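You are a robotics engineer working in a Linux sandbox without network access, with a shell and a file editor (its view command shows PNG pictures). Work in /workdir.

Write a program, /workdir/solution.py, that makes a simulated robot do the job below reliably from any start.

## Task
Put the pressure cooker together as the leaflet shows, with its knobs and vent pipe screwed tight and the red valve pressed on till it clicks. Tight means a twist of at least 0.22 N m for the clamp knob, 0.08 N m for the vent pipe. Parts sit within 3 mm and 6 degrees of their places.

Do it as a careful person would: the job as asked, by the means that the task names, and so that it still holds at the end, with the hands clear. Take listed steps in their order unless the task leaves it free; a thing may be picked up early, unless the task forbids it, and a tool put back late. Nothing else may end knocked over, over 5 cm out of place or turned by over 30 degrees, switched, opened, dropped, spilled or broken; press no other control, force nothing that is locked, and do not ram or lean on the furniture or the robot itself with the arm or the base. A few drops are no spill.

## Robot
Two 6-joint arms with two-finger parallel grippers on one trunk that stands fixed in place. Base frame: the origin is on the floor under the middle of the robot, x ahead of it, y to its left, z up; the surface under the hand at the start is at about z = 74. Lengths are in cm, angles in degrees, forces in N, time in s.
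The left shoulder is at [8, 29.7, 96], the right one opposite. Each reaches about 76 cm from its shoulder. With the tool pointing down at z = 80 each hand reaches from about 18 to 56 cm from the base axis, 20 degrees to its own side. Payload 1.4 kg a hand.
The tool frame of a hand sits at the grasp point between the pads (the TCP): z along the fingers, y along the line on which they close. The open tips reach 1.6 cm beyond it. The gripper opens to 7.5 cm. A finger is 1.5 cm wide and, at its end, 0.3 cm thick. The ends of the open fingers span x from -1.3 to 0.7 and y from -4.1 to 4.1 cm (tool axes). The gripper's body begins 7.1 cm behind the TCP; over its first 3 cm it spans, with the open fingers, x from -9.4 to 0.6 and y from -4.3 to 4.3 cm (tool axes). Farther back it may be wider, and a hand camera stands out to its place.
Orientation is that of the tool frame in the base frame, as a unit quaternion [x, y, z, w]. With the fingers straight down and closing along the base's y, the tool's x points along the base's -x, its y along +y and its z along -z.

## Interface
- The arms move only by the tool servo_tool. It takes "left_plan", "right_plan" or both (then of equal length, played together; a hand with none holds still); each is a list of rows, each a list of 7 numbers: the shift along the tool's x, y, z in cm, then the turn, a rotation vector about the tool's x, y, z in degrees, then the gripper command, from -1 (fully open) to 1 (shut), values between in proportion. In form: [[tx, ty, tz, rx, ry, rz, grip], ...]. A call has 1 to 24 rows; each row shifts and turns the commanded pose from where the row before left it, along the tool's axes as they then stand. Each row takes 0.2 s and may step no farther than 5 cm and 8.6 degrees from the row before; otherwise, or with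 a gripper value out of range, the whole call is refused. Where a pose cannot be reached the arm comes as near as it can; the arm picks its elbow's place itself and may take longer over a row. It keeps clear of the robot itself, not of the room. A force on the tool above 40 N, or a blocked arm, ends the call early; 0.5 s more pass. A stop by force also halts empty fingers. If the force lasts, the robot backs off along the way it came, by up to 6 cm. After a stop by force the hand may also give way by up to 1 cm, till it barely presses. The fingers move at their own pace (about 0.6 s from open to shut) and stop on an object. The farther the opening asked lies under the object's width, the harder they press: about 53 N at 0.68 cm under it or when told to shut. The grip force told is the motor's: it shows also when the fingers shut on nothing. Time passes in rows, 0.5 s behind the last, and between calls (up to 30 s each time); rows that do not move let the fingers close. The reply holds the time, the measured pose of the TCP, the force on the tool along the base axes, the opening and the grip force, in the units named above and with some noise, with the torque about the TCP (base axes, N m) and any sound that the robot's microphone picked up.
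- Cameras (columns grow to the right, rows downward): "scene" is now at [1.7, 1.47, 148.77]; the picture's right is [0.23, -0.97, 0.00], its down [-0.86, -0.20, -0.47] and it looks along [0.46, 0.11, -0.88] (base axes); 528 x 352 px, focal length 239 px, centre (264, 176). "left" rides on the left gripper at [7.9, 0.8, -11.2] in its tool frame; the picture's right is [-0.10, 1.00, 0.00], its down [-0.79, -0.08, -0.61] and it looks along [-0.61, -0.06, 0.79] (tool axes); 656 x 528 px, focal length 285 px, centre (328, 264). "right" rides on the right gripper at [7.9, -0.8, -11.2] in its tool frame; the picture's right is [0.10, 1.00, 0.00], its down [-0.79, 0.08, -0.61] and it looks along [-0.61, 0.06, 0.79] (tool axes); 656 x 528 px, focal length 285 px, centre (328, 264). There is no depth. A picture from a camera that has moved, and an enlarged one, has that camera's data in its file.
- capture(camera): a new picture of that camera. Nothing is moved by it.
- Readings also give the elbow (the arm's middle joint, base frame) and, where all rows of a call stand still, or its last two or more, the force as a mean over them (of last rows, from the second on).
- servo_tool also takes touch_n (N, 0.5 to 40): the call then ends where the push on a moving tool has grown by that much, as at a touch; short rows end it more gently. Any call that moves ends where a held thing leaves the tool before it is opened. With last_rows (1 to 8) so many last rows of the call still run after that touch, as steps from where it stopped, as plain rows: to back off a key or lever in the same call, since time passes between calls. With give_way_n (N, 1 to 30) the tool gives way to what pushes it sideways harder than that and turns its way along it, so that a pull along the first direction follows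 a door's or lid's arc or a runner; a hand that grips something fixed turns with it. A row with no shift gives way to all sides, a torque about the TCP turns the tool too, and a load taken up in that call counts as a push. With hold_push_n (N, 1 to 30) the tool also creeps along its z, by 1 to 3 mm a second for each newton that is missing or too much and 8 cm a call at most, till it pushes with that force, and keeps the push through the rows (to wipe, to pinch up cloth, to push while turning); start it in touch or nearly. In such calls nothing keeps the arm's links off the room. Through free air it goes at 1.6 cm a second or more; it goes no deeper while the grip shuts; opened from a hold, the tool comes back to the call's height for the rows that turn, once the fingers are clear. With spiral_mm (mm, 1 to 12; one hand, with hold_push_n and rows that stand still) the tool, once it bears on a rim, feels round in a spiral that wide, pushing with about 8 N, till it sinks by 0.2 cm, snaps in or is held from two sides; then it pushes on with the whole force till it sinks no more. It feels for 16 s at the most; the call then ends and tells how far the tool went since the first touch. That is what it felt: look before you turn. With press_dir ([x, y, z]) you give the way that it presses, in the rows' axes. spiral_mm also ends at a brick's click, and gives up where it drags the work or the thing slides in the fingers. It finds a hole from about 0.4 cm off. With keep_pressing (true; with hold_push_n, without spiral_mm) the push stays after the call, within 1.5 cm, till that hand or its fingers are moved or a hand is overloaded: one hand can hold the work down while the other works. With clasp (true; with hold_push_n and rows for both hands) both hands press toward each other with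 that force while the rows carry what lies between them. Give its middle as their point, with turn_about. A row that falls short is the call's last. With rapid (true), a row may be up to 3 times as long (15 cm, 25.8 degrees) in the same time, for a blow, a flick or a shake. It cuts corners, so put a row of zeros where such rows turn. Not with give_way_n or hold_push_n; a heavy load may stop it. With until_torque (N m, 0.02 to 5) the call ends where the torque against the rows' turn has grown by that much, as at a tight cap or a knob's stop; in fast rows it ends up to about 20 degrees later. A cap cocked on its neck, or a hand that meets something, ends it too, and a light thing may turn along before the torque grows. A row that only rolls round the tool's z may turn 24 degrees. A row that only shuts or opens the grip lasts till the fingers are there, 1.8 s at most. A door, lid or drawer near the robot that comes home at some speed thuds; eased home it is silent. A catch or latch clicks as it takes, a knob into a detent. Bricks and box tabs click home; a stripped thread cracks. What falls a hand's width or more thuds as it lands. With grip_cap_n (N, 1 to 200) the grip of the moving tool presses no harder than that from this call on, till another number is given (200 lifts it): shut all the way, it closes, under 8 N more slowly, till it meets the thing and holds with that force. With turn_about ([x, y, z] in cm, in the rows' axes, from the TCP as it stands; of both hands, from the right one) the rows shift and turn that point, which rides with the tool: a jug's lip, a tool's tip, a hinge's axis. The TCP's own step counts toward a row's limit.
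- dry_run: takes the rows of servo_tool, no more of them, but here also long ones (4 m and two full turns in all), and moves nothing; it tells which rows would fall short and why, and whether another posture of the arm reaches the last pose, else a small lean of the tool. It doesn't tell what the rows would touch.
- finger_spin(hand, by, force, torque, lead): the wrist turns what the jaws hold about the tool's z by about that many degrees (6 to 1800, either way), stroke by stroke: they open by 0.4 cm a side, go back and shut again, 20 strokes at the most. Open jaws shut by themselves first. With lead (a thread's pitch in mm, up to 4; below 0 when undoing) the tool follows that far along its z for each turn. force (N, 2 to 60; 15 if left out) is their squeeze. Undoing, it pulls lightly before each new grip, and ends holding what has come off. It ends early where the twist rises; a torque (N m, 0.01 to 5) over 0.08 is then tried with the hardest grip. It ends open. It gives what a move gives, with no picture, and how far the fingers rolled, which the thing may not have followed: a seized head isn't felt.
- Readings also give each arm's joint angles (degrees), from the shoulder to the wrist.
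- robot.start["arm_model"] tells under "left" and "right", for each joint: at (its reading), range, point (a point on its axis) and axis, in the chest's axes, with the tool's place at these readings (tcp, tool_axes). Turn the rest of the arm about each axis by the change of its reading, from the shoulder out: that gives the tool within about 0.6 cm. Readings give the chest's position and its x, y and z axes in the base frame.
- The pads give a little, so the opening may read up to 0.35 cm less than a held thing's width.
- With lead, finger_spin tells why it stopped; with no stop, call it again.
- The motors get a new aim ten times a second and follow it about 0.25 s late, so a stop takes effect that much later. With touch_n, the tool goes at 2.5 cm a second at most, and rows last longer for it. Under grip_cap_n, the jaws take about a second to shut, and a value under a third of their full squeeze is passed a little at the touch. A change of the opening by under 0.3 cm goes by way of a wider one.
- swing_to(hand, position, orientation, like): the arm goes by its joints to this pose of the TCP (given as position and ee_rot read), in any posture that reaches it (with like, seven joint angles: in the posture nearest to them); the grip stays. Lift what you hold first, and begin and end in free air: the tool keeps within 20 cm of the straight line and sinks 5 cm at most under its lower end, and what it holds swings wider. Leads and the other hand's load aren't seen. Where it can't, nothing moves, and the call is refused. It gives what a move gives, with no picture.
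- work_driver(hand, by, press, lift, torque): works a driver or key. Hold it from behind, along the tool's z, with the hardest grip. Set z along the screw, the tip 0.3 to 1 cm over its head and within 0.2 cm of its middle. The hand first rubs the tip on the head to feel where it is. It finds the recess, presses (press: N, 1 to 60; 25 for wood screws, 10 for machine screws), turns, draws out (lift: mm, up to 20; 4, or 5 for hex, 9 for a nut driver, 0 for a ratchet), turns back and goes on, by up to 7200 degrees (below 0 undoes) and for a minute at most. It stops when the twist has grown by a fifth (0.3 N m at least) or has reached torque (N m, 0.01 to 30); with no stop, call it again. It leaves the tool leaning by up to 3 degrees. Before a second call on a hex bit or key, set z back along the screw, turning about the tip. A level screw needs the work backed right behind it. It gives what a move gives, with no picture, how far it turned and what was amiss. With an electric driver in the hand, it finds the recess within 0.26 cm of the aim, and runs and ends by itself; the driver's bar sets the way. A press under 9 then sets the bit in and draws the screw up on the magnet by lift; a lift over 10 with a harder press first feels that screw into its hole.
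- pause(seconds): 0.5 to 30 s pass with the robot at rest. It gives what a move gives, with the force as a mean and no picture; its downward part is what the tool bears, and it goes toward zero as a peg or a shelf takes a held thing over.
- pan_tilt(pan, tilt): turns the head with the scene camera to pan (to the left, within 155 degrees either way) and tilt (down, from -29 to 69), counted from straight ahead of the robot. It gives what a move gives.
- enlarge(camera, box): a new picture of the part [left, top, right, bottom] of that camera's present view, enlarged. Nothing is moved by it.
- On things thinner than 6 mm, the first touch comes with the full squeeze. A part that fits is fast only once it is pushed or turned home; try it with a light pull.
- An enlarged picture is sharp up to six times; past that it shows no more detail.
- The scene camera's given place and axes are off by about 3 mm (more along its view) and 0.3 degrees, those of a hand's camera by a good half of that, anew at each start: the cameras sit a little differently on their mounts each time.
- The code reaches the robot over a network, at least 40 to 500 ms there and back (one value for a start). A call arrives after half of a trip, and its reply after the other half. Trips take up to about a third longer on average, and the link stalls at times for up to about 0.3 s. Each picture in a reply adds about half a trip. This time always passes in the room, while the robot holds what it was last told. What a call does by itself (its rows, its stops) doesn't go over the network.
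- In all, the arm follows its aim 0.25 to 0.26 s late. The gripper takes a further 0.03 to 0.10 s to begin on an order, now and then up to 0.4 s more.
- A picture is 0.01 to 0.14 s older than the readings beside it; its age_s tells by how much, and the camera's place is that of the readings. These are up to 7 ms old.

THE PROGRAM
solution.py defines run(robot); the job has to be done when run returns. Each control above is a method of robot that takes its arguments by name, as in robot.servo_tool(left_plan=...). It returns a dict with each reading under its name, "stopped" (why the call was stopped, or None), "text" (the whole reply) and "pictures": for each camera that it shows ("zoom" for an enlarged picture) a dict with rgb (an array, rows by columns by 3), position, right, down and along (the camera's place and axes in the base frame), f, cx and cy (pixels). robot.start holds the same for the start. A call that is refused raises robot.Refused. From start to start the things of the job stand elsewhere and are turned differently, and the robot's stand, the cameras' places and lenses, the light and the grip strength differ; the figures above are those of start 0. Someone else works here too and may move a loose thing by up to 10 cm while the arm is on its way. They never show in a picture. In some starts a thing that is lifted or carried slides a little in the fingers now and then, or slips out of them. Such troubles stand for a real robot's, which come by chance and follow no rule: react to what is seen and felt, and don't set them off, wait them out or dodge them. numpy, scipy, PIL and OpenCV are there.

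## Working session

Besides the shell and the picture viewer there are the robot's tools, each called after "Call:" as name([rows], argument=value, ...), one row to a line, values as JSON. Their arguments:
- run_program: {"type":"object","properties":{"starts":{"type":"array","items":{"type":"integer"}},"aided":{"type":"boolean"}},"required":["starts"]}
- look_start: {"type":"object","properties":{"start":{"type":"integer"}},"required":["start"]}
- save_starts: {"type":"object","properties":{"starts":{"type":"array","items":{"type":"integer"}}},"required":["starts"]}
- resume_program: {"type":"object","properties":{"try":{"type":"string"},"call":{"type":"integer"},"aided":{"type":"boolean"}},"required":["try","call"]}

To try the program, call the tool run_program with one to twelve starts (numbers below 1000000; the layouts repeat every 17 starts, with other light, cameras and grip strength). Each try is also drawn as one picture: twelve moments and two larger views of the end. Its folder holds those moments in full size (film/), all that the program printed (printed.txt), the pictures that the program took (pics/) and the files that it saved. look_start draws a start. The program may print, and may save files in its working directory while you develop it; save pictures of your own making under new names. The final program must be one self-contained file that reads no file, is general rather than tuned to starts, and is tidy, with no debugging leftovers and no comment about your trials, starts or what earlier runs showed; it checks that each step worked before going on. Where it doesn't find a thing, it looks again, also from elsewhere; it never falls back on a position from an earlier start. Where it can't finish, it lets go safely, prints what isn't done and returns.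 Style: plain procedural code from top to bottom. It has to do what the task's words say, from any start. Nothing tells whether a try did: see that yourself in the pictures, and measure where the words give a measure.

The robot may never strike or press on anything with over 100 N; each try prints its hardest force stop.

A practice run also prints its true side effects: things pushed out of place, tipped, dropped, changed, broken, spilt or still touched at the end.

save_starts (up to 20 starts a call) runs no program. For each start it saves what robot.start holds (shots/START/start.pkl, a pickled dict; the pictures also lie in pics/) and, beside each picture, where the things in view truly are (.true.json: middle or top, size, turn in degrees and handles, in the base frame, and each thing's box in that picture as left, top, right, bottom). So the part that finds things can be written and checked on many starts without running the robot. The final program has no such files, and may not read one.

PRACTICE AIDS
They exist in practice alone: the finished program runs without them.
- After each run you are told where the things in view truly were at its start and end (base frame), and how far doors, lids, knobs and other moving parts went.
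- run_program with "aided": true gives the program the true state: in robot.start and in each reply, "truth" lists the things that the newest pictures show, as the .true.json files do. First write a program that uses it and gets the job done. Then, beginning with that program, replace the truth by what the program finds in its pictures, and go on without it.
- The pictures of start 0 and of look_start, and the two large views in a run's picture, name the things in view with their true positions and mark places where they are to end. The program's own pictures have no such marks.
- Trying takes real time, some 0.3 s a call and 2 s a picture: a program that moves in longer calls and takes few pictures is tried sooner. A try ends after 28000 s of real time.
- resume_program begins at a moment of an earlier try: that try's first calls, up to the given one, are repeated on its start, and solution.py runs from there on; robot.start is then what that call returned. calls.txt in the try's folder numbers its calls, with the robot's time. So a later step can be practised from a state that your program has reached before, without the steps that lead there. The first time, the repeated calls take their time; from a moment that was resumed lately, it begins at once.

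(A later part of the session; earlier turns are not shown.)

```bash
cd /workdir && wc -l src/*.py && cat build.py
```

```text
   104 src/a_geom.py
   167 src/b_models.py
   228 src/c_vision.py
   248 src/d_arm.py
    87 src/dv.py
   170 src/e_look.py
   308 src/e_search.py
    42 src/exp_base.py
   273 src/f_hand.py
   118 src/g_screw.py
   333 src/h_steps.py
    36 src/kin0.py
    28 src/models_dev.py
   107 src/y_dev.py
    50 src/z_main.py
  2299 total
import glob,sys,re
final='--final' in sys.argv
main=[a for a in sys.argv[1:] if a.endswith('.py')]
files=sorted(glob.glob('/workdir/src/[a-x]_*.py'))+([] if final else ['/workdir/src/y_dev.py'])+(main or ['/workdir/src/z_main.py'])
s=''.join(open(f).read() for f in files)
if final: s=''.join(l for l in s.splitlines(True) if not l.rstrip().endswith('# DEV'))
compile(s,'solution.py','exec')
open('/workdir/solution.py' if '--lib' not in sys.argv else '/workdir/lib.py','w').write(s)
print(len(s.splitlines()),'lines')
```

```bash
cd /workdir && cat src/z_main.py && cat src/h_steps.py && cat exp/odd.py
```

```text
def carry_out(job, step, name, rounds=14):
    """Repeats a step, each time after a fresh survey, till it has worked."""
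    needed, job.doubted, trouble = [job.things["pot"], job.things[name]], [], "it would not work"
    for _ in range(rounds):
        try:
            free_hands(job)
            survey(job, needed)
            if not all(thing.found for thing in needed):
                raise Unfinished(f"the {name} or the pot is nowhere to be seen")
            dev_checkpoint(job, DEV.calls)  # DEV
            if step(job, name):
                return
        except (Upset, job.robot.Refused) as upset:
            trouble = str(upset)
            print(f"Trying again: {trouble}.")
            for arm in job.arms.values():
                arm.spread = arm.spread + np.diag((0.3 * ERROR_SPREAD) ** 2)
    raise Unfinished(trouble)


def run(robot):
    robot = DevRobot(robot)  # DEV
    job = SimpleNamespace(robot=robot, now=robot.start, things={}, heard=[], shifts=[], doubted=[], tried=[])
    resumed = dev_resume(robot)  # DEV
    if resumed: job = resumed  # DEV
    else:  # DEV
      job.todo = [title for title, _, _ in STEPS]  # DEV
      job.arms = {side: make_arm(robot.start, side) for side in ("left", "right")}
    try:
        if not resumed:  # DEV
          get_bearings(job)
        for title, step, name in STEPS:
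            if title not in job.todo: continue  # DEV
            carry_out(job, step, name)
            job.todo.remove(title)
            dev_note(job, "DONE", title)  # DEV
            if name == "lid":
                del job.things["basket"], job.things["ring"]
        print("The cooker is assembled.")
    except (Unfinished, Upset, robot.Refused) as trouble:
        print(f"Stopped: {trouble}. Not done: {', '.join(job.todo)}.")
    try:
        free_hands(job)
        for arm in job.arms.values():
            park(job, arm)
    except (Upset, robot.Refused) as trouble:
        print(f"The hands could not be taken clear: {trouble}.")
    dev_final(job)  # DEV


# ---------------------------------------------------------------- bringing the pot within reach

def pot_way(job, goal):
    """Poses that the pot goes through on its way to the goal."""
    pot = job.things["pot"]
    way = goal - pot.pose[:3, 3]
    return [shifted(pot.pose, t * way) for t in np.linspace(0, 1, int(norm(way) / 2) + 2)]


def in_the_way(job, goal):
    """The loose things that the pot would come too near to; small ones need room for the hand."""
    pot, blocking = job.things["pot"], []
    for thing in job.things.values():
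        if thing.found and thing.on is None and thing.kind not in ("board", "pot"):
            skin, margin = apply(thing.pose, thing.shape.skin), 2.5
            if thing.kind in SMALL_KINDS:
                skin[:, 2], margin = BOARD_Z + HANDLE_Z, 4
            rooms = [distance_to(Thing("pot", T), skin).min() for T in pot_way(job, goal)]
            if min(rooms) < min(margin, rooms[0] - 0.2) and norm(thing.pose[:2, 3] - pot.pose[:2, 3]) > 8:
                blocking.append(thing)
    return blocking


def strain_at(job, place):
    """By how much the hands would have to stretch to work on a pot at that place."""
    left, right = job.arms["left"].foot, job.arms["right"].foot
    farthest = max(norm((place + offset - left)[:2]) for offset in ([0, -STUD_Y, 0], [PIN_X + 1, 0, 0]))
    return max(farthest - 54, 0) + max(norm((place - right)[:2]) - 56, 0)


def choose_pot_goal(job):
    """Where on the board both hands can work on the pot, with the least to clear out of its way."""
    start, middle = job.things["pot"].pose[:3, 3], job.things["board"].pose[:2, 3]
    half = BOARD_HALF - [8.6, 13]
    places = level_grid(middle - half, middle + half, start[2])[::5, ::5].reshape(-1, 3)
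    best = (strain_at(job, start) - 1.5, start)
    for cost, place in sorted(((strain_at(job, p) + 0.05 * norm(p - start), p) for p in places), key=lambda c: c[0]):
        if cost < best[0]:
            cost += sum(0.8 if t.kind in SMALL_KINDS else 99 for t in in_the_way(job, place))
            best = min(best, (cost, place), key=lambda c: c[0])
    return best[1]


def push_from_inside(job, way, depth):
    """Hooks the shut fingers inside the pot's rim and pushes what they meet along `way`.

    Gives the arm, and how far the fingers got beyond the first touch.
    """
    pot, forward = job.things["pot"], unit(way)
    arm = min(job.arms.values(), key=lambda a: max(norm(pot.pose[:3, 3] + s - a.foot) for s in (0, way)))
    set_gap(job, arm, 0)
    for height in (depth + 2.1, depth + 0.1):
        inside = pot.pose[:3, 3] + 4 * forward + (RING_SEAT + 1.6 - depth) * UP
        hooks = [tool_pose(inside, heading(inside + way / 2 - arm.foot), lean) for lean in LEANS[2:]]
        hook = next((T for T in hooks if min(joints_for(arm, shifted(T, s + 4.5 * UP))[1]
                                             for s in (0, way + 4 * forward)) > 1), hooks[-1])
        travel(job, arm, shifted(hook, height * UP))
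        pot.doubt = 0.4
        if not look(job, arm, [pot]):
            raise Upset("the pot is not where it was")
    free = next((d for d in np.arange(0, 6, 0.05) if hand_room(job, shifted(hook, d * forward), 0) < 0.05), 3.5)
    if settle(job, arm, hook, 0.3, touch_n=10):
        raise Upset("the fingers met the pot")
    end = shifted(hook, way + free * forward)
    if not move(job, arm, [end], 0.8):
        move(job, arm, [shifted(end, (end - hand_pose(job, arm))[:3, 3] * [1, 1, 0])], 0.8)
    gone = (hand_pose(job, arm)[:3, 3] - end[:3, 3] + way) * [1, 1, 0]
    back = shifted(hand_pose(job, arm), -2 * forward)
    move(job, arm, [back, shifted(back, 5 * UP)], 1.5)
    return arm, gone


def draw_pot(job):
    """Slides the pot over the board to its goal."""
    pot = job.things["pot"]
    arm, gone = push_from_inside(job, (job.pot_goal - pot.pose[:3, 3]) * [1, 1, 0], 2.4)
    put(job, pot, shifted(pot.pose, gone))
    pot.doubt = 0.8
    look(job, arm, [pot], overhead=around(pot))
    dev_report(job, ["pot"])  # DEV


def pot_within_reach(job):
    """Takes the next step towards having the pot where the hands can work; tells if it is there."""
    pot = job.things["pot"]
    job.pot_goal = choose_pot_goal(job)
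    dev_note(job, "pot", pot.pose[:3, 3], "goal", job.pot_goal)  # DEV
    if norm(job.pot_goal - pot.pose[:3, 3]) < 1:
        return True
    blocking = in_the_way(job, job.pot_goal)
    if not blocking:
        draw_pot(job)
    elif not any(set_aside(job, thing) for thing in blocking):
        raise Unfinished(f"the {blocking[0].kind} is in the pot's way")
    return False


# ---------------------------------------------------------------- putting parts on

def upright_at(seat, like):
    """The seat's pose, spun about its axis to come as near as it can to the pose `like`."""
    return shifted(turned(like, turn_onto(like[:3, 2], seat[:3, 2])), seat[:3, 3] - like[:3, 3])


def over_seat(job, name, height):
    """The pose for the held part at a height over its seat."""
    base, seat, _, _ = SEATS[name]
    goal = shifted(job.things[base].pose @ seat, height * UP)
    return goal if name == "lid" else upright_at(goal, job.things[name].pose)


def plan_carry(job, name):
    """The best way to take a part straight to its seat: ease, arm, grip and the part's pose there."""
    thing, (base, seat, clear, _) = job.things[name], SEATS[name]
    seat = shifted(job.things[base].pose @ seat, (name == "ring") * UP)
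    leans = LEANS[1:6] if name == "valve" else LEANS
    plans = [(0, None, None, None)]
    for arm in arms_for(job, thing.pose[:3, 3], seat[:3, 3]):
        here = ease_table(job, arm, thing, thing.pose, leans=leans)
        there = ease_table(job, arm, thing, seat, 0.5, leans, clear + 1.1)
        if name == "lid":
            i, j = np.unravel_index((here * there).argmax(), here.shape)
            k = i
        else:
            j = (here.max(0) * there.max(0)).argmax()
            i, k = here[:, j].argmax(), there[:, j].argmax()
        plans.append((here[i, j] * there[k, j], arm, grip_on(thing, SPINS[i], leans[j]),
                      job.things[base].pose @ SEATS[name][1] @ level_pose((0, 0, 0), SPINS[k] - SPINS[i])))
        dev_note(job, "plan", name, arm.side, round(here[i, j], 2), round(there[k, j], 2), "lean", leans[j], "yaw", round(spin_of(thing.pose @ plans[-1][2])), "to", round(spin_of(plans[-1][3] @ plans[-1][2])), "best there", round(there.max(), 2))  # DEV
        if plans[-1][0] > 0.3:
            break
    return max(plans, key=lambda plan: plan[0])


def look_at_work(job, arm, name):
    """Sees the held part and what it goes on, from the hand and from above.

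    The ring hides so much of the rim that the pot is better known from earlier looks.
    """
    thing, pot, base = job.things[name], job.things["pot"], job.things[SEATS[name][0]]
    overhead = np.vstack([around(pot, 0), around(thing, 0)])
    for doubt in (0.15, 0.7):
        base.doubt, thing.doubt = 0.06, doubt
        pot.doubt = 0.001 if name == "ring" and doubt < 0.5 else doubt
        if holds(job, arm, thing) and look(job, arm, [thing, pot], close_up_of(thing, 1.5), overhead,
                                           also=[base] * (base is not pot)):
            return
    raise Upset(f"the {name} or the pot is not where it should be")


def line_up(job, arm, name, height, within):
    """Holds the part at a height over its seat, by sight."""
    for attempt in range(6):
        goal = over_seat(job, name, height)
        miss = twist_between(goal, arm.held.pose)
        dev_note(job, "line_up", name, height, "miss", miss[:3], np.degrees(miss[3:]))  # DEV
        if attempt and norm(miss[:2]) < within + 0.01 * attempt and abs(miss[2]) < 0.3 and norm(miss[3:]) < 0.02:
            return
        settle(job, arm, goal @ inv(arm.hold), within, touch_n=8)
        look_at_work(job, arm, name)


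def lower(job, arm, name, height):
    """Lowers the held part to a height over its seat, or till it bears on something."""
    stop = move(job, arm, [over_seat(job, name, height) @ inv(arm.hold)], 0.4, touch_n=8)
    lack = off_seat(job, name)[1] - height
    if stop and lack > 0.45:
        move(job, arm, [shifted(hand_pose(job, arm), -lack * UP)], 0.4, touch_n=8)
    dev_note(job, "lowered", name, np.array(off_seat(job, name)), reading(job, arm, "wrist_force"))  # DEV


def slip_over(job, arm, name):
    """Gets the held part over its stud, pin or rim and lowers it to where it rests."""
    _, _, clear, rest = SEATS[name]
    for _ in range(4):
        line_up(job, arm, name, clear + 0.6, 0.22 if name == "basket" else 0.1)
        if name == "basket":
            line_up(job, arm, name, 0.8, 0.09)
        lower(job, arm, name, {"ring": 0.2, "valve": 0.4}.get(name, rest - 0.1))
        if off_seat(job, name)[1] < max(clear - 0.3, 0.6):
            return
        rise(job, arm, 1.2)
        look_at_work(job, arm, name)
    raise Upset(f"the {name} does not go on")


def has_clicked(job):
    return any(sound in line for line in job.heard for sound in ("snap", "click"))


def press_home(job, arm):
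    """Presses the gripped valve straight down till it clicks, or bears more than that should take."""
    start = hand_pose(job, arm)
    for depth in np.arange(0.3, 3.5, 0.3):
        if has_clicked(job) or reading(job, arm, "wrist_force")[2] > 26:
            break
        move(job, arm, [shifted(start, -depth * UP)], 0.3)
        dev_note(job, "press", round(depth, 1), reading(job, arm, "wrist_force"))  # DEV
    move(job, arm, [hand_pose(job, arm)])


def is_on(job, name):
    """Whether the part, as last seen, sits on its seat, or on the thread that leads down to it."""
    beside, height, lean = off_seat(job, name)
    _, _, clear, rest = SEATS[name]
    if rest:
        return beside < 0.35 and -0.3 < height < clear - 0.3 and lean < 12
    if name == "valve":
        return beside < 0.5 and height < 0.8 and lean < 20
    if name == "ring":
        return beside < 0.21 and height < 0.15 + 0.05 * job.shifts.count(name) and lean < 1.5
    yaw = wrap(heading(job.things["lid"].pose[:3, 0]) - heading(job.things["pot"].pose[:3, 0])) * (name == "lid")
    return beside < 0.24 and abs(height) < 0.28 and abs(yaw) < 3 and lean < (5 if name == "weight" else 1.5)


def see_mounted(job, arm, name):
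    """Looks at a part that has just been let go, and takes note of whether it is on."""
    thing, pot = job.things[name], job.things["pot"]
    thing.on, thing.doubt, pot.doubt = None, 0.3, 0.2
    seen = look(job, arm, [thing, pot], close_up_of(thing, 1.5), around(pot))
    dev_note(job, "mounted", name, seen, np.array(off_seat(job, name)), is_on(job, name)); dev_report(job, [thing.kind, "pot"])  # DEV
    if seen and is_on(job, name):
        thing.on = job.things[SEATS[name][0]]
    return thing.on is not None


def put_on(job, name):
    """Takes the next step towards having a part on its seat; tells whether it is there."""
    thing, (base, _, clear, rest) = job.things[name], SEATS[name]
    if thing.on is None and thing.kind in SMALL_KINDS and is_on(job, name):
        thing.on = job.things[base]
    if thing.on:
        return True
    use_grip(thing, GRIPS[thing.kind])
    if thing.kind in SMALL_KINDS and lean_of(thing.pose) > 3:
        thing.pose = thing.pose @ level_pose((0, 0, 0), heading(thing.pose[2, :2]))
    ease, arm, grip, seated = plan_carry(job, name)
    if ease < 0.04 / (1 + 9 * job.shifts.count(name)):
        job.shifts.append(name)
        neighbours = [t for t in job.things.values() if t.kind in SMALL_KINDS and t.on is None
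                      and norm(t.pose[:3, 3] - thing.pose[:3, 3]) < thing.shape.size + 6]
        if any(set_aside(job, t) for t in dict.fromkeys([thing, *neighbours])):
            return False
        if ease <= 0:
            raise Unfinished(f"neither hand can take up the {name}")
        use_grip(thing, GRIPS[thing.kind])
    pick(job, arm, thing, grip)
    thing.wound, job.heard = 0.0, []
    travel(job, arm, shifted(seated, (clear + 1.6) * UP) @ inv(arm.hold))
    look_at_work(job, arm, name)
    slip_over(job, arm, name)
    if name == "valve":
        press_home(job, arm)
    let_go(job, arm)
    thing.pose = over_seat(job, name, rest)
    return see_mounted(job, arm, name)


# ---------------------------------------------------------------- the steps of the leaflet

def put_in_pot(job, name):
    return pot_within_reach(job) and put_on(job, name)


def lay_ring(job, name):
    """Lays the ring in; where it has come to lie on the lip, nudges it off that into its groove."""
    ring, pot = job.things[name], job.things["pot"]
    beside, height, _ = off_seat(job, name)
    if ring.on or beside > 2 or abs(height) > 1.5:
        return put_in_pot(job, name)
    job.shifts.append(name)
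    downhill = (pot.pose - ring.pose)[:3, 3] + RING_RADIUS * ring.pose[:3, 2]
    arm, _ = push_from_inside(job, unit(downhill * [1, 1, 0]) * (beside + 0.4), 0.5)
    ring.pose = over_seat(job, name, 0)
    return see_mounted(job, arm, name)


def tighten_knobs(job, _):
    """Runs one knob most of the way down first, so that the other does not tilt the lid."""
    if job.things["left knob"].wound < 360 * 4:
        screw(job, "left knob", GRIPS["knob"], 4.3)
    for name, snug in (("right knob", False), ("left knob", False), ("right knob", True)):
        if not screw(job, name, GRIPS["knob"], 12, tighten=True, snug=snug):
            raise Unfinished(f"the {name} does not come tight")
    for name in ("left knob", "right knob"):
        job.things[name].pose = over_seat(job, name, 0)
    return True


def tighten_vent(job, name):
    """Runs the vent down by its thin pipe, where the fingers have room, and tightens it by its body."""
    if job.things[name].wound < 360 * 3:
        screw(job, name, PIPE_GRIP, 4.2)
    if not screw(job, name, GRIPS["vent"], 7, tighten=True, snug=True):
        raise Unfinished(f"the {name} does not come tight")
    job.things[name].pose = over_seat(job, name, 0)
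    return True


def fit_valve(job, name):
    """Puts the valve on; grips and presses it again if it has not clicked or sits askew."""
    if not put_on(job, name):
        return False
    valve = job.things[name]
    for attempt in range(5):
        _, height, lean = off_seat(job, name)
        if lean < 4.5 and (height < 0.42 if has_clicked(job) else attempt and height < 0.25):
            return True
        use_grip(valve, GRIPS["valve"])
        arm, tool_lean, first, last = come_over(job, valve)
        take_hold(job, arm, valve, (first, last)[attempt % 2], tool_lean)
        job.heard = job.heard if height < 0.42 else []
        press_home(job, arm)
        let_go(job, arm)
        if not see_mounted(job, arm, name):
            return False
    raise Unfinished("the valve does not sit straight")


STEPS = [
    ("basket put in", put_in_pot, "basket"),
    ("ring laid in", lay_ring, "ring"),
    ("lid put on", put_in_pot, "lid"),
    ("left knob put on", put_on, "left knob"),
    ("right knob put on", put_on, "right knob"),
    ("knobs tightened", tighten_knobs, "pot"),
    ("vent pipe put on", put_on, "vent pipe"),
    ("vent pipe tightened", tighten_vent, "vent pipe"),
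    ("valve pressed on", fit_valve, "valve"),
    ("weight put on", put_on, "weight"),
]


def run(robot):
    """Only the start of the job: pot drawn, then every odd small part stood up."""
    robot = DevRobot(robot)
    job = SimpleNamespace(robot=robot, now=robot.start, things={}, heard=[], shifts=[], doubted=[], tried=[])
    job.arms = {side: make_arm(robot.start, side) for side in ("left", "right")}
    get_bearings(job)
    def stand(job, name):
        thing = job.things[name]
        if lean_of(thing.pose) < 6: return True
        dev_report(job, [thing.kind])
        if not set_aside(job, thing): raise Unfinished('no plan ' + name)
        return False
    try:
        carry_out(job, lambda job, name: pot_within_reach(job), 'pot', 8)
        for name, thing in job.things.items():
            if thing.kind in SMALL_KINDS and (lean_of(thing.pose) > 6 or not thing.found):
                carry_out(job, stand, name, 6)
    except (Unfinished, Upset) as e: print('STOP', e)
    free_hands(job)
    for arm in job.arms.values(): park(job, arm)
    dev_final(job)
```

```bash
cd /workdir && cat src/a_geom.py src/b_models.py
```

```text
"""Assembles the pressure cooker: basket, ring, lid, clamp knobs, vent pipe, valve, weight.

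Lengths are in cm and angles in degrees unless a name says otherwise.  Poses are 4x4 matrices.
Things are found by fitting the edges of simple solid models to the camera pictures.
"""
from functools import lru_cache
from types import SimpleNamespace

import cv2
import numpy as np
from numpy.linalg import inv
from scipy.spatial.transform import Rotation

UP = np.array([0.0, 0.0, 1.0])


# ---------------------------------------------------------------- geometry

def unit(v):
    v = np.asarray(v, float)
    return v / (np.linalg.norm(v, axis=-1, keepdims=True) + 1e-12)


def norm(v):
    return float(np.linalg.norm(v))


def wrap(angle, period=360):
    return (angle + period / 2) % period - period / 2


def heading(v):
    return float(np.degrees(np.arctan2(v[1], v[0])))


def toward(angle):
    return np.array([np.cos(np.radians(angle)), np.sin(np.radians(angle)), 0.0])


def angle_between(a, b):
    return float(np.degrees(np.arccos(np.clip(unit(a) @ unit(b), -1, 1))))


def rot(vector):
    """Rotation matrix of a rotation vector in degrees."""
    return cv2.Rodrigues(np.radians(np.asarray(vector, float)))[0]


def rotvec(matrix):
    return Rotation.from_matrix(matrix[:3, :3]).as_rotvec(degrees=True)


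def turn_onto(a, b):
    """The shortest rotation vector that takes direction a to direction b."""
    axis = np.cross(a, b)
    return unit(axis if norm(axis) > 1e-9 else [1, 0, 0]) * angle_between(a, b)


def pose(position=(0, 0, 0), rotation=None):
    T = np.eye(4)
    T[:3, 3] = position
    if rotation is not None:
        T[:3, :3] = rotation
    return T


def level_pose(position, yaw=0.0):
    return pose(position, rot([0, 0, yaw]))


def tool_pose(position, yaw, lean):
    """Fingers down and closing level, leaning by `lean` so that they point out towards `yaw`."""
    return pose(position, rot([0, 0, yaw]) @ rot([0, -lean, 0]) @ np.diag([-1.0, 1.0, -1.0]))


def apply(T, points):
    return np.asarray(points, float) @ T[:3, :3].T + T[:3, 3]


def shifted(T, shift):
    return pose(T[:3, 3] + shift, T[:3, :3])


def turned(T, vector, about=None):
    about = T[:3, 3] if about is None else np.asarray(about, float)
    R = rot(vector)
    return pose(about + R @ (T[:3, 3] - about), R @ T[:3, :3])


def twisted(T, twist):
    """A pose shifted by the first three numbers and turned by the last three (radians)."""
    return shifted(turned(T, np.degrees(twist[3:])), twist[:3])


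def twist_between(A, B):
    return np.r_[B[:3, 3] - A[:3, 3], np.radians(rotvec(B @ inv(A)))]


def blend(A, B, t):
    return twisted(A, t * twist_between(A, B))


def lean_of(T):
    return angle_between(T[:3, 2], UP)


# ---------------------------------------------------------------- models of the things

TABLE_Z, BOARD_Z, SLAT_Z = 74.0, 75.2, 76.0
BOARD_HALF = np.array([17.0, 44.0])
TABLE_MARGIN = 4.0                      # the table's front edge lies this far before the board's
STUD_Y, STUD_TOP, HANDLE_Z = 10.38, 12.54, 6.2   # in the pot's frame: origin under its middle, studs on y
BASKET_SEAT, RING_SEAT, LID_SEAT = 0.5, 9.48, 9.68
PIN_X, PIN_TOP, DOME_Z, LUG_TOP = 4.41, 3.4, 2.35, 1.06   # in the lid's frame: brass stud on +x
RING_RADIUS = 8.2
SIDES = (-1, 1)

# For each part: what it is mounted on, its seat in that thing's frame, the height over the seat at
# which it clears what it goes over, and the height at which it comes to rest when it is let go.
SEATS = {
    "basket": ("pot", pose(BASKET_SEAT * UP), 9.4, 0),
    "ring": ("pot", pose(RING_SEAT * UP), 0.5, 0),
    "lid": ("pot", pose(LID_SEAT * UP), 2.35, 0),
    "left knob": ("pot", pose([0, STUD_Y, LID_SEAT + LUG_TOP]), 1.8, 0.7),
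    "right knob": ("pot", pose([0, -STUD_Y, LID_SEAT + LUG_TOP]), 1.8, 0.7),
    "vent pipe": ("lid", pose([PIN_X, 0, DOME_Z + 0.05]), 1.1, 0.33),
    "valve": ("lid", pose([-PIN_X, 0, DOME_Z]), 1.0, 0),
    "weight": ("vent pipe", pose(2.3 * UP), 1.62, 0),
}


def make_shape(profiles=(), circles=(), walls=(), lines=(), blocks=(), plates=()):
    """A solid of turned profiles (x, y, [(r, z)...]) and boxes (middle, half size, rounding).

    Circles (x, y, r, z), the contours of walls (x, y, r, low, high) and of blocks, and lines are
    the edges looked for in pictures.  Plates only hide and stand in the way.
    """
    cones = [(x, y, r0, z0, r1, z1 + 0.004 * (z1 == z0)) for x, y, profile in profiles
             for (r0, z0), (r1, z1) in zip(profile, profile[1:])]
    blocks, plates = ([(np.array(m, float), np.array(h, float), r) for m, h, r in boxes]
                      for boxes in (blocks, plates))
    skin = [middle + half * np.array(corner) - half
            for middle, half, _ in blocks + plates for corner in np.ndindex(3, 3, 3)]
    skin += [(x + r * np.cos(a), y + r * np.sin(a), z) for x, y, profile in profiles
             for r, z in profile for a in np.linspace(0, 2 * np.pi, 7 + int(3 * r))[1:]]
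    return SimpleNamespace(cones=np.array(cones, float).reshape(-1, 6), circles=list(circles),
                           walls=list(walls), lines=list(lines), blocks=blocks, plates=plates,
                           skin=np.array(skin), size=np.linalg.norm(skin, axis=1).max(),
                           middle=(np.min(skin, 0) + np.max(skin, 0))[2] / 2 * UP)


def round_shape(profile, circles, walls=()):
    return make_shape([(0, 0, profile)], [(0, 0, *c) for c in circles], [(0, 0, *w) for w in walls])


SHAPES = {
    "board": make_shape(blocks=[((0, 0, -0.6), (*BOARD_HALF, 0.6), 0.2)]),
    "pot": make_shape(
        profiles=[(0, 0, [(0, 0), (7.96, 0), (7.96, 8.93), (9.07, 8.93), (9.07, 9.84), (8.9, 9.84),
                          (8.7, 9.46), (7.68, 9.46), (7.68, 0.3), (0, 0.3)])]
        + [(0, s * STUD_Y, [(0.38, 9.4), (0.38, 12.45), (0.31, STUD_TOP), (0, STUD_TOP)]) for s in SIDES],
        circles=[(0, 0, 9.07, 9.84), (0, 0, 7.68, 9.47), (0, 0, 9.07, 8.93)]
        + [(0, s * STUD_Y, 0.31, STUD_TOP) for s in SIDES],
        walls=[(0, 0, 9.07, 8.93, 9.84), (0, 0, 7.96, 1, 8.9)]
        + [(0, s * STUD_Y, 0.38, 9.5, 12.45) for s in SIDES],
        blocks=[((0, s * 10.39, 8.82), (1.58, 1.58, 0.57), 0.27) for s in SIDES]
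        + [((0, s * 10.32, HANDLE_Z), (2.35, 2.42, 0.61), 0.41) for s in SIDES]),
    "lid": make_shape(
        profiles=[(0, 0, [(0, 0), (7.4, 0), (7.4, 0.55), (8.84, 0.55), (8.84, 1.1), (7.9, 1.1),
                          (6.8, 1.9), (5, 2.32), (0.88, 2.37), (0.88, 3.5), (1.59, 3.98),
                          (1.59, 5.2), (1.3, 5.5), (0, 5.5)])]
        + [(s * PIN_X, 0, [(0.28, 2.3), (0.28, 3.2), (0.2, 3.3), (0, 3.3)]) for s in SIDES],
        circles=[(0, 0, 8.84, 1.1), (0, 0, 8.84, 0.55), (0, 0, 7.9, 1.12), (0, 0, 1.59, 3.98),
                 (0, 0, 1.3, 5.5), (0, 0, 0.88, 2.39), (PIN_X, 0, 0.2, 3.47), (-PIN_X, 0, 0.32, 3.31)]
        + [(0, s * STUD_Y, 0.53, LUG_TOP) for s in SIDES],
        walls=[(0, 0, 1.59, 3.98, 5.2), (0, 0, 0.88, 2.4, 3.5),
               (PIN_X, 0, 0.29, 2.4, 3.3), (-PIN_X, 0, 0.38, 2.4, 3.15)],
        lines=[((-1.56, 11.94 * s, z), (1.56, 11.94 * s, z)) for s in SIDES for z in (0.55, LUG_TOP)]
        + [((1.56 * t, 9 * s, z), (1.56 * t, 11.94 * s, z))
           for s in SIDES for t in SIDES for z in (0.55, LUG_TOP)],
        plates=[((0, s * 10.27, 0.8), (1.56, 1.67, 0.25), 0) for s in SIDES]),
    "basket": round_shape(
        [(0, 0), (7.2, 0), (7.2, 4.8), (7, 4.8), (7, 0.3), (0.35, 0.3), (0.35, 6), (1.1, 6),
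         (1.1, 7.6), (0.9, 7.8), (0, 7.8)],
        [(7.2, 4.8), (7, 4.8), (1.1, 6), (0.9, 7.8)], [(1.1, 6, 7.6)]),
    "ring": round_shape(
        [(8.6, 0), (8.6, 0.8), (7.72, 0.8), (7.72, 0), (8.6, 0)],
        [(8.6, 0.8), (7.72, 0.8), (8.6, 0), (7.72, 0)]),
    "knob": round_shape(
        [(0, 0), (0.97, 0), (0.97, 0.77), (1.74, 0.77), (1.74, 2.55), (0, 2.55)],
        [(0.45, 0), (0.97, 0), (1.74, 0.77), (1.74, 2.55), (0.43, 2.55)],
        [(0.97, 0, 0.77), (1.74, 0.77, 2.55)]),
    "vent": round_shape(
        [(0, 0), (1.13, 0), (1.13, 1.57), (0.34, 1.57), (0.34, 3.82), (0.27, 3.92), (0, 3.92)],
        [(0.4, 0), (1.13, 0), (1.13, 1.57), (0.34, 1.58), (0.27, 3.92)],
        [(1.13, 0, 1.57), (0.34, 1.57, 3.82)]),
    "valve": round_shape(
        [(0, 0), (0.88, 0), (0.88, 1.63), (0.71, 1.87), (0, 1.87)],
        [(0.45, 0), (0.88, 0), (0.88, 0.97), (0.88, 1.63), (0.71, 1.87)], [(0.88, 0, 1.63)]),
    "weight": round_shape(
        [(0, 0), (1.39, 0), (1.39, 2.55), (1.13, 2.87), (0, 2.87)],
        [(0.45, 0), (1.39, 0), (1.39, 1.65), (1.39, 2.55), (1.13, 2.87)], [(1.39, 0, 2.55)]),
}

# Colours, as weights of the logarithms of red, green and blue and the least sum of these.
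TINTS = dict(board=((-1, 1, 0), 0.12), ring=((1, -1, 0), 0.42), valve=((1, -1, 0), 0.42),
             vent=((0.5, 0.5, -1), 0.35))

# Where a thing is gripped: the width between the fingers, the height over its foot, and how far
# out along the fingers that point lies.  Small parts are turned over with a grip at their middle.
GRIPS = dict(basket=(2.2, 7.0, 0.7), ring=(0.8, 1.0, 0.7), lid=(3.1, 4.9, 0.7), knob=(3.5, 2.0, 0.7),
             vent=(2.25, 1.45, 0.7), valve=(1.8, 1.4, 0.7), weight=(2.75, 1.9, 0.7))
MIDDLE_GRIPS = dict(knob=(3.5, 1.66, 0.9), vent=(2.25, 0.95, 1.1), valve=(1.8, 0.95, 1.1), weight=(2.75, 1.45, 0.9))
PIPE_GRIP = (0.7, 3.1, 0.7)
SMALL_KINDS = tuple(MIDDLE_GRIPS)

# The hand, in the tool frame: the middle of the pads, cuts through a finger (z, x from, x to,
# thickness), and the outer and inner outline of an open finger as the hand's camera sees it.
FULL_GAP = 7.5
PAD = np.array([-0.15, 0.0, 0.7])
FINGER_CUTS = np.array([(-5.7, -5.5, 0.7, 2.5), (-2, -2.8, 0.7, 0.9), (0, -1.3, 0.65, 0.5), (1.6, -0.4, 0.4, 0.35)])
FINGER_OUTLINES = (np.array([(0.4, 4.15, 1.5), (0.62, 4.19, 0), (0.7, 4.61, -2), (0.7, 5.52, -4)]),
                   np.array([(-0.51, 3.75, 1.5), (-1.85, 3.75, 0), (-4.51, 3.75, -4.2)]))
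SHAPES["fingers"] = make_shape(
    lines=[(a * [1, s, 1], b * [1, s, 1]) for line in FINGER_OUTLINES for a, b in zip(line, line[1:]) for s in SIDES],
    plates=[((-4.4, 0, -9), (5, 4.3, 2), 0)])


class Thing:
    """A thing in the room: `doubt` is how far it may be from `pose`, `on` what it is mounted on,
    `wound` by how many degrees it has been screwed down."""

    def __init__(self, kind, where, doubt=0.08):
        self.kind, self.shape, self.pose, self.doubt = kind, SHAPES[kind], where, doubt
        self.width, self.grip_height, self.grip_depth = GRIPS.get(kind, (0, 0, 0))
        self.on, self.found, self.lifted, self.wound = None, False, False, 0.0
        self.score, self.seen = 0.0, 0


def finger_points(gap, side):
    """Points all over a finger, in the tool frame."""
    points = []
    for z in np.r_[-5.7, -4.5, -3.5, np.linspace(-2.6, 1.6, 8)]:
        first, last, thickness = (np.interp(z, FINGER_CUTS[:, 0], column) for column in FINGER_CUTS.T[1:])
        points += [(x, gap / 2, z) for x in (first, last)]
        points += [(x, gap / 2 + thickness, z) for x in np.linspace(first, last, 4)]
    return np.array(points) * [1, side, 1]


@lru_cache(maxsize=64)
def hand_balls(gap):
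    """The hand with its camera as rows of (x, y, z, radius) in the tool frame."""
    balls = [(8.6, 0, -12.2, 3.2), (4, 0, -12.5, 1.2), (-4.4, 0, -12, 4), (-4.4, 0, -17, 4)]
    balls += [(x, y, -8, 1.8) for x in (-1, -4.4, -7.8) for y in np.linspace(-1, 1, 4) * (gap / 2 + 1)]
    return np.array(balls + [(*p, 0) for side in SIDES for p in finger_points(gap, side)], float)


def distance_to(thing, points):
    """Distances from points in the room to a thing's surface."""
    local = apply(inv(thing.pose), points)
    nearest = np.full(len(local), 99.0)
    if len(thing.shape.cones):
        x, y, r0, z0, r1, z1 = thing.shape.cones.T
        r, z = np.hypot(local[:, :1] - x, local[:, 1:2] - y) - r0, local[:, 2:] - z0
        t = np.clip((r * (r1 - r0) + z * (z1 - z0)) / ((r1 - r0) ** 2 + (z1 - z0) ** 2), 0, 1)
        nearest = np.hypot(r - t * (r1 - r0), z - t * (z1 - z0)).min(1)
    for middle, half, _ in thing.shape.blocks + thing.shape.plates:
        beyond = np.abs(local - middle) - half
        nearest = np.minimum(nearest, np.linalg.norm(np.maximum(beyond, 0), axis=1)
                             + np.minimum(beyond.max(1), 0))
    return nearest
```

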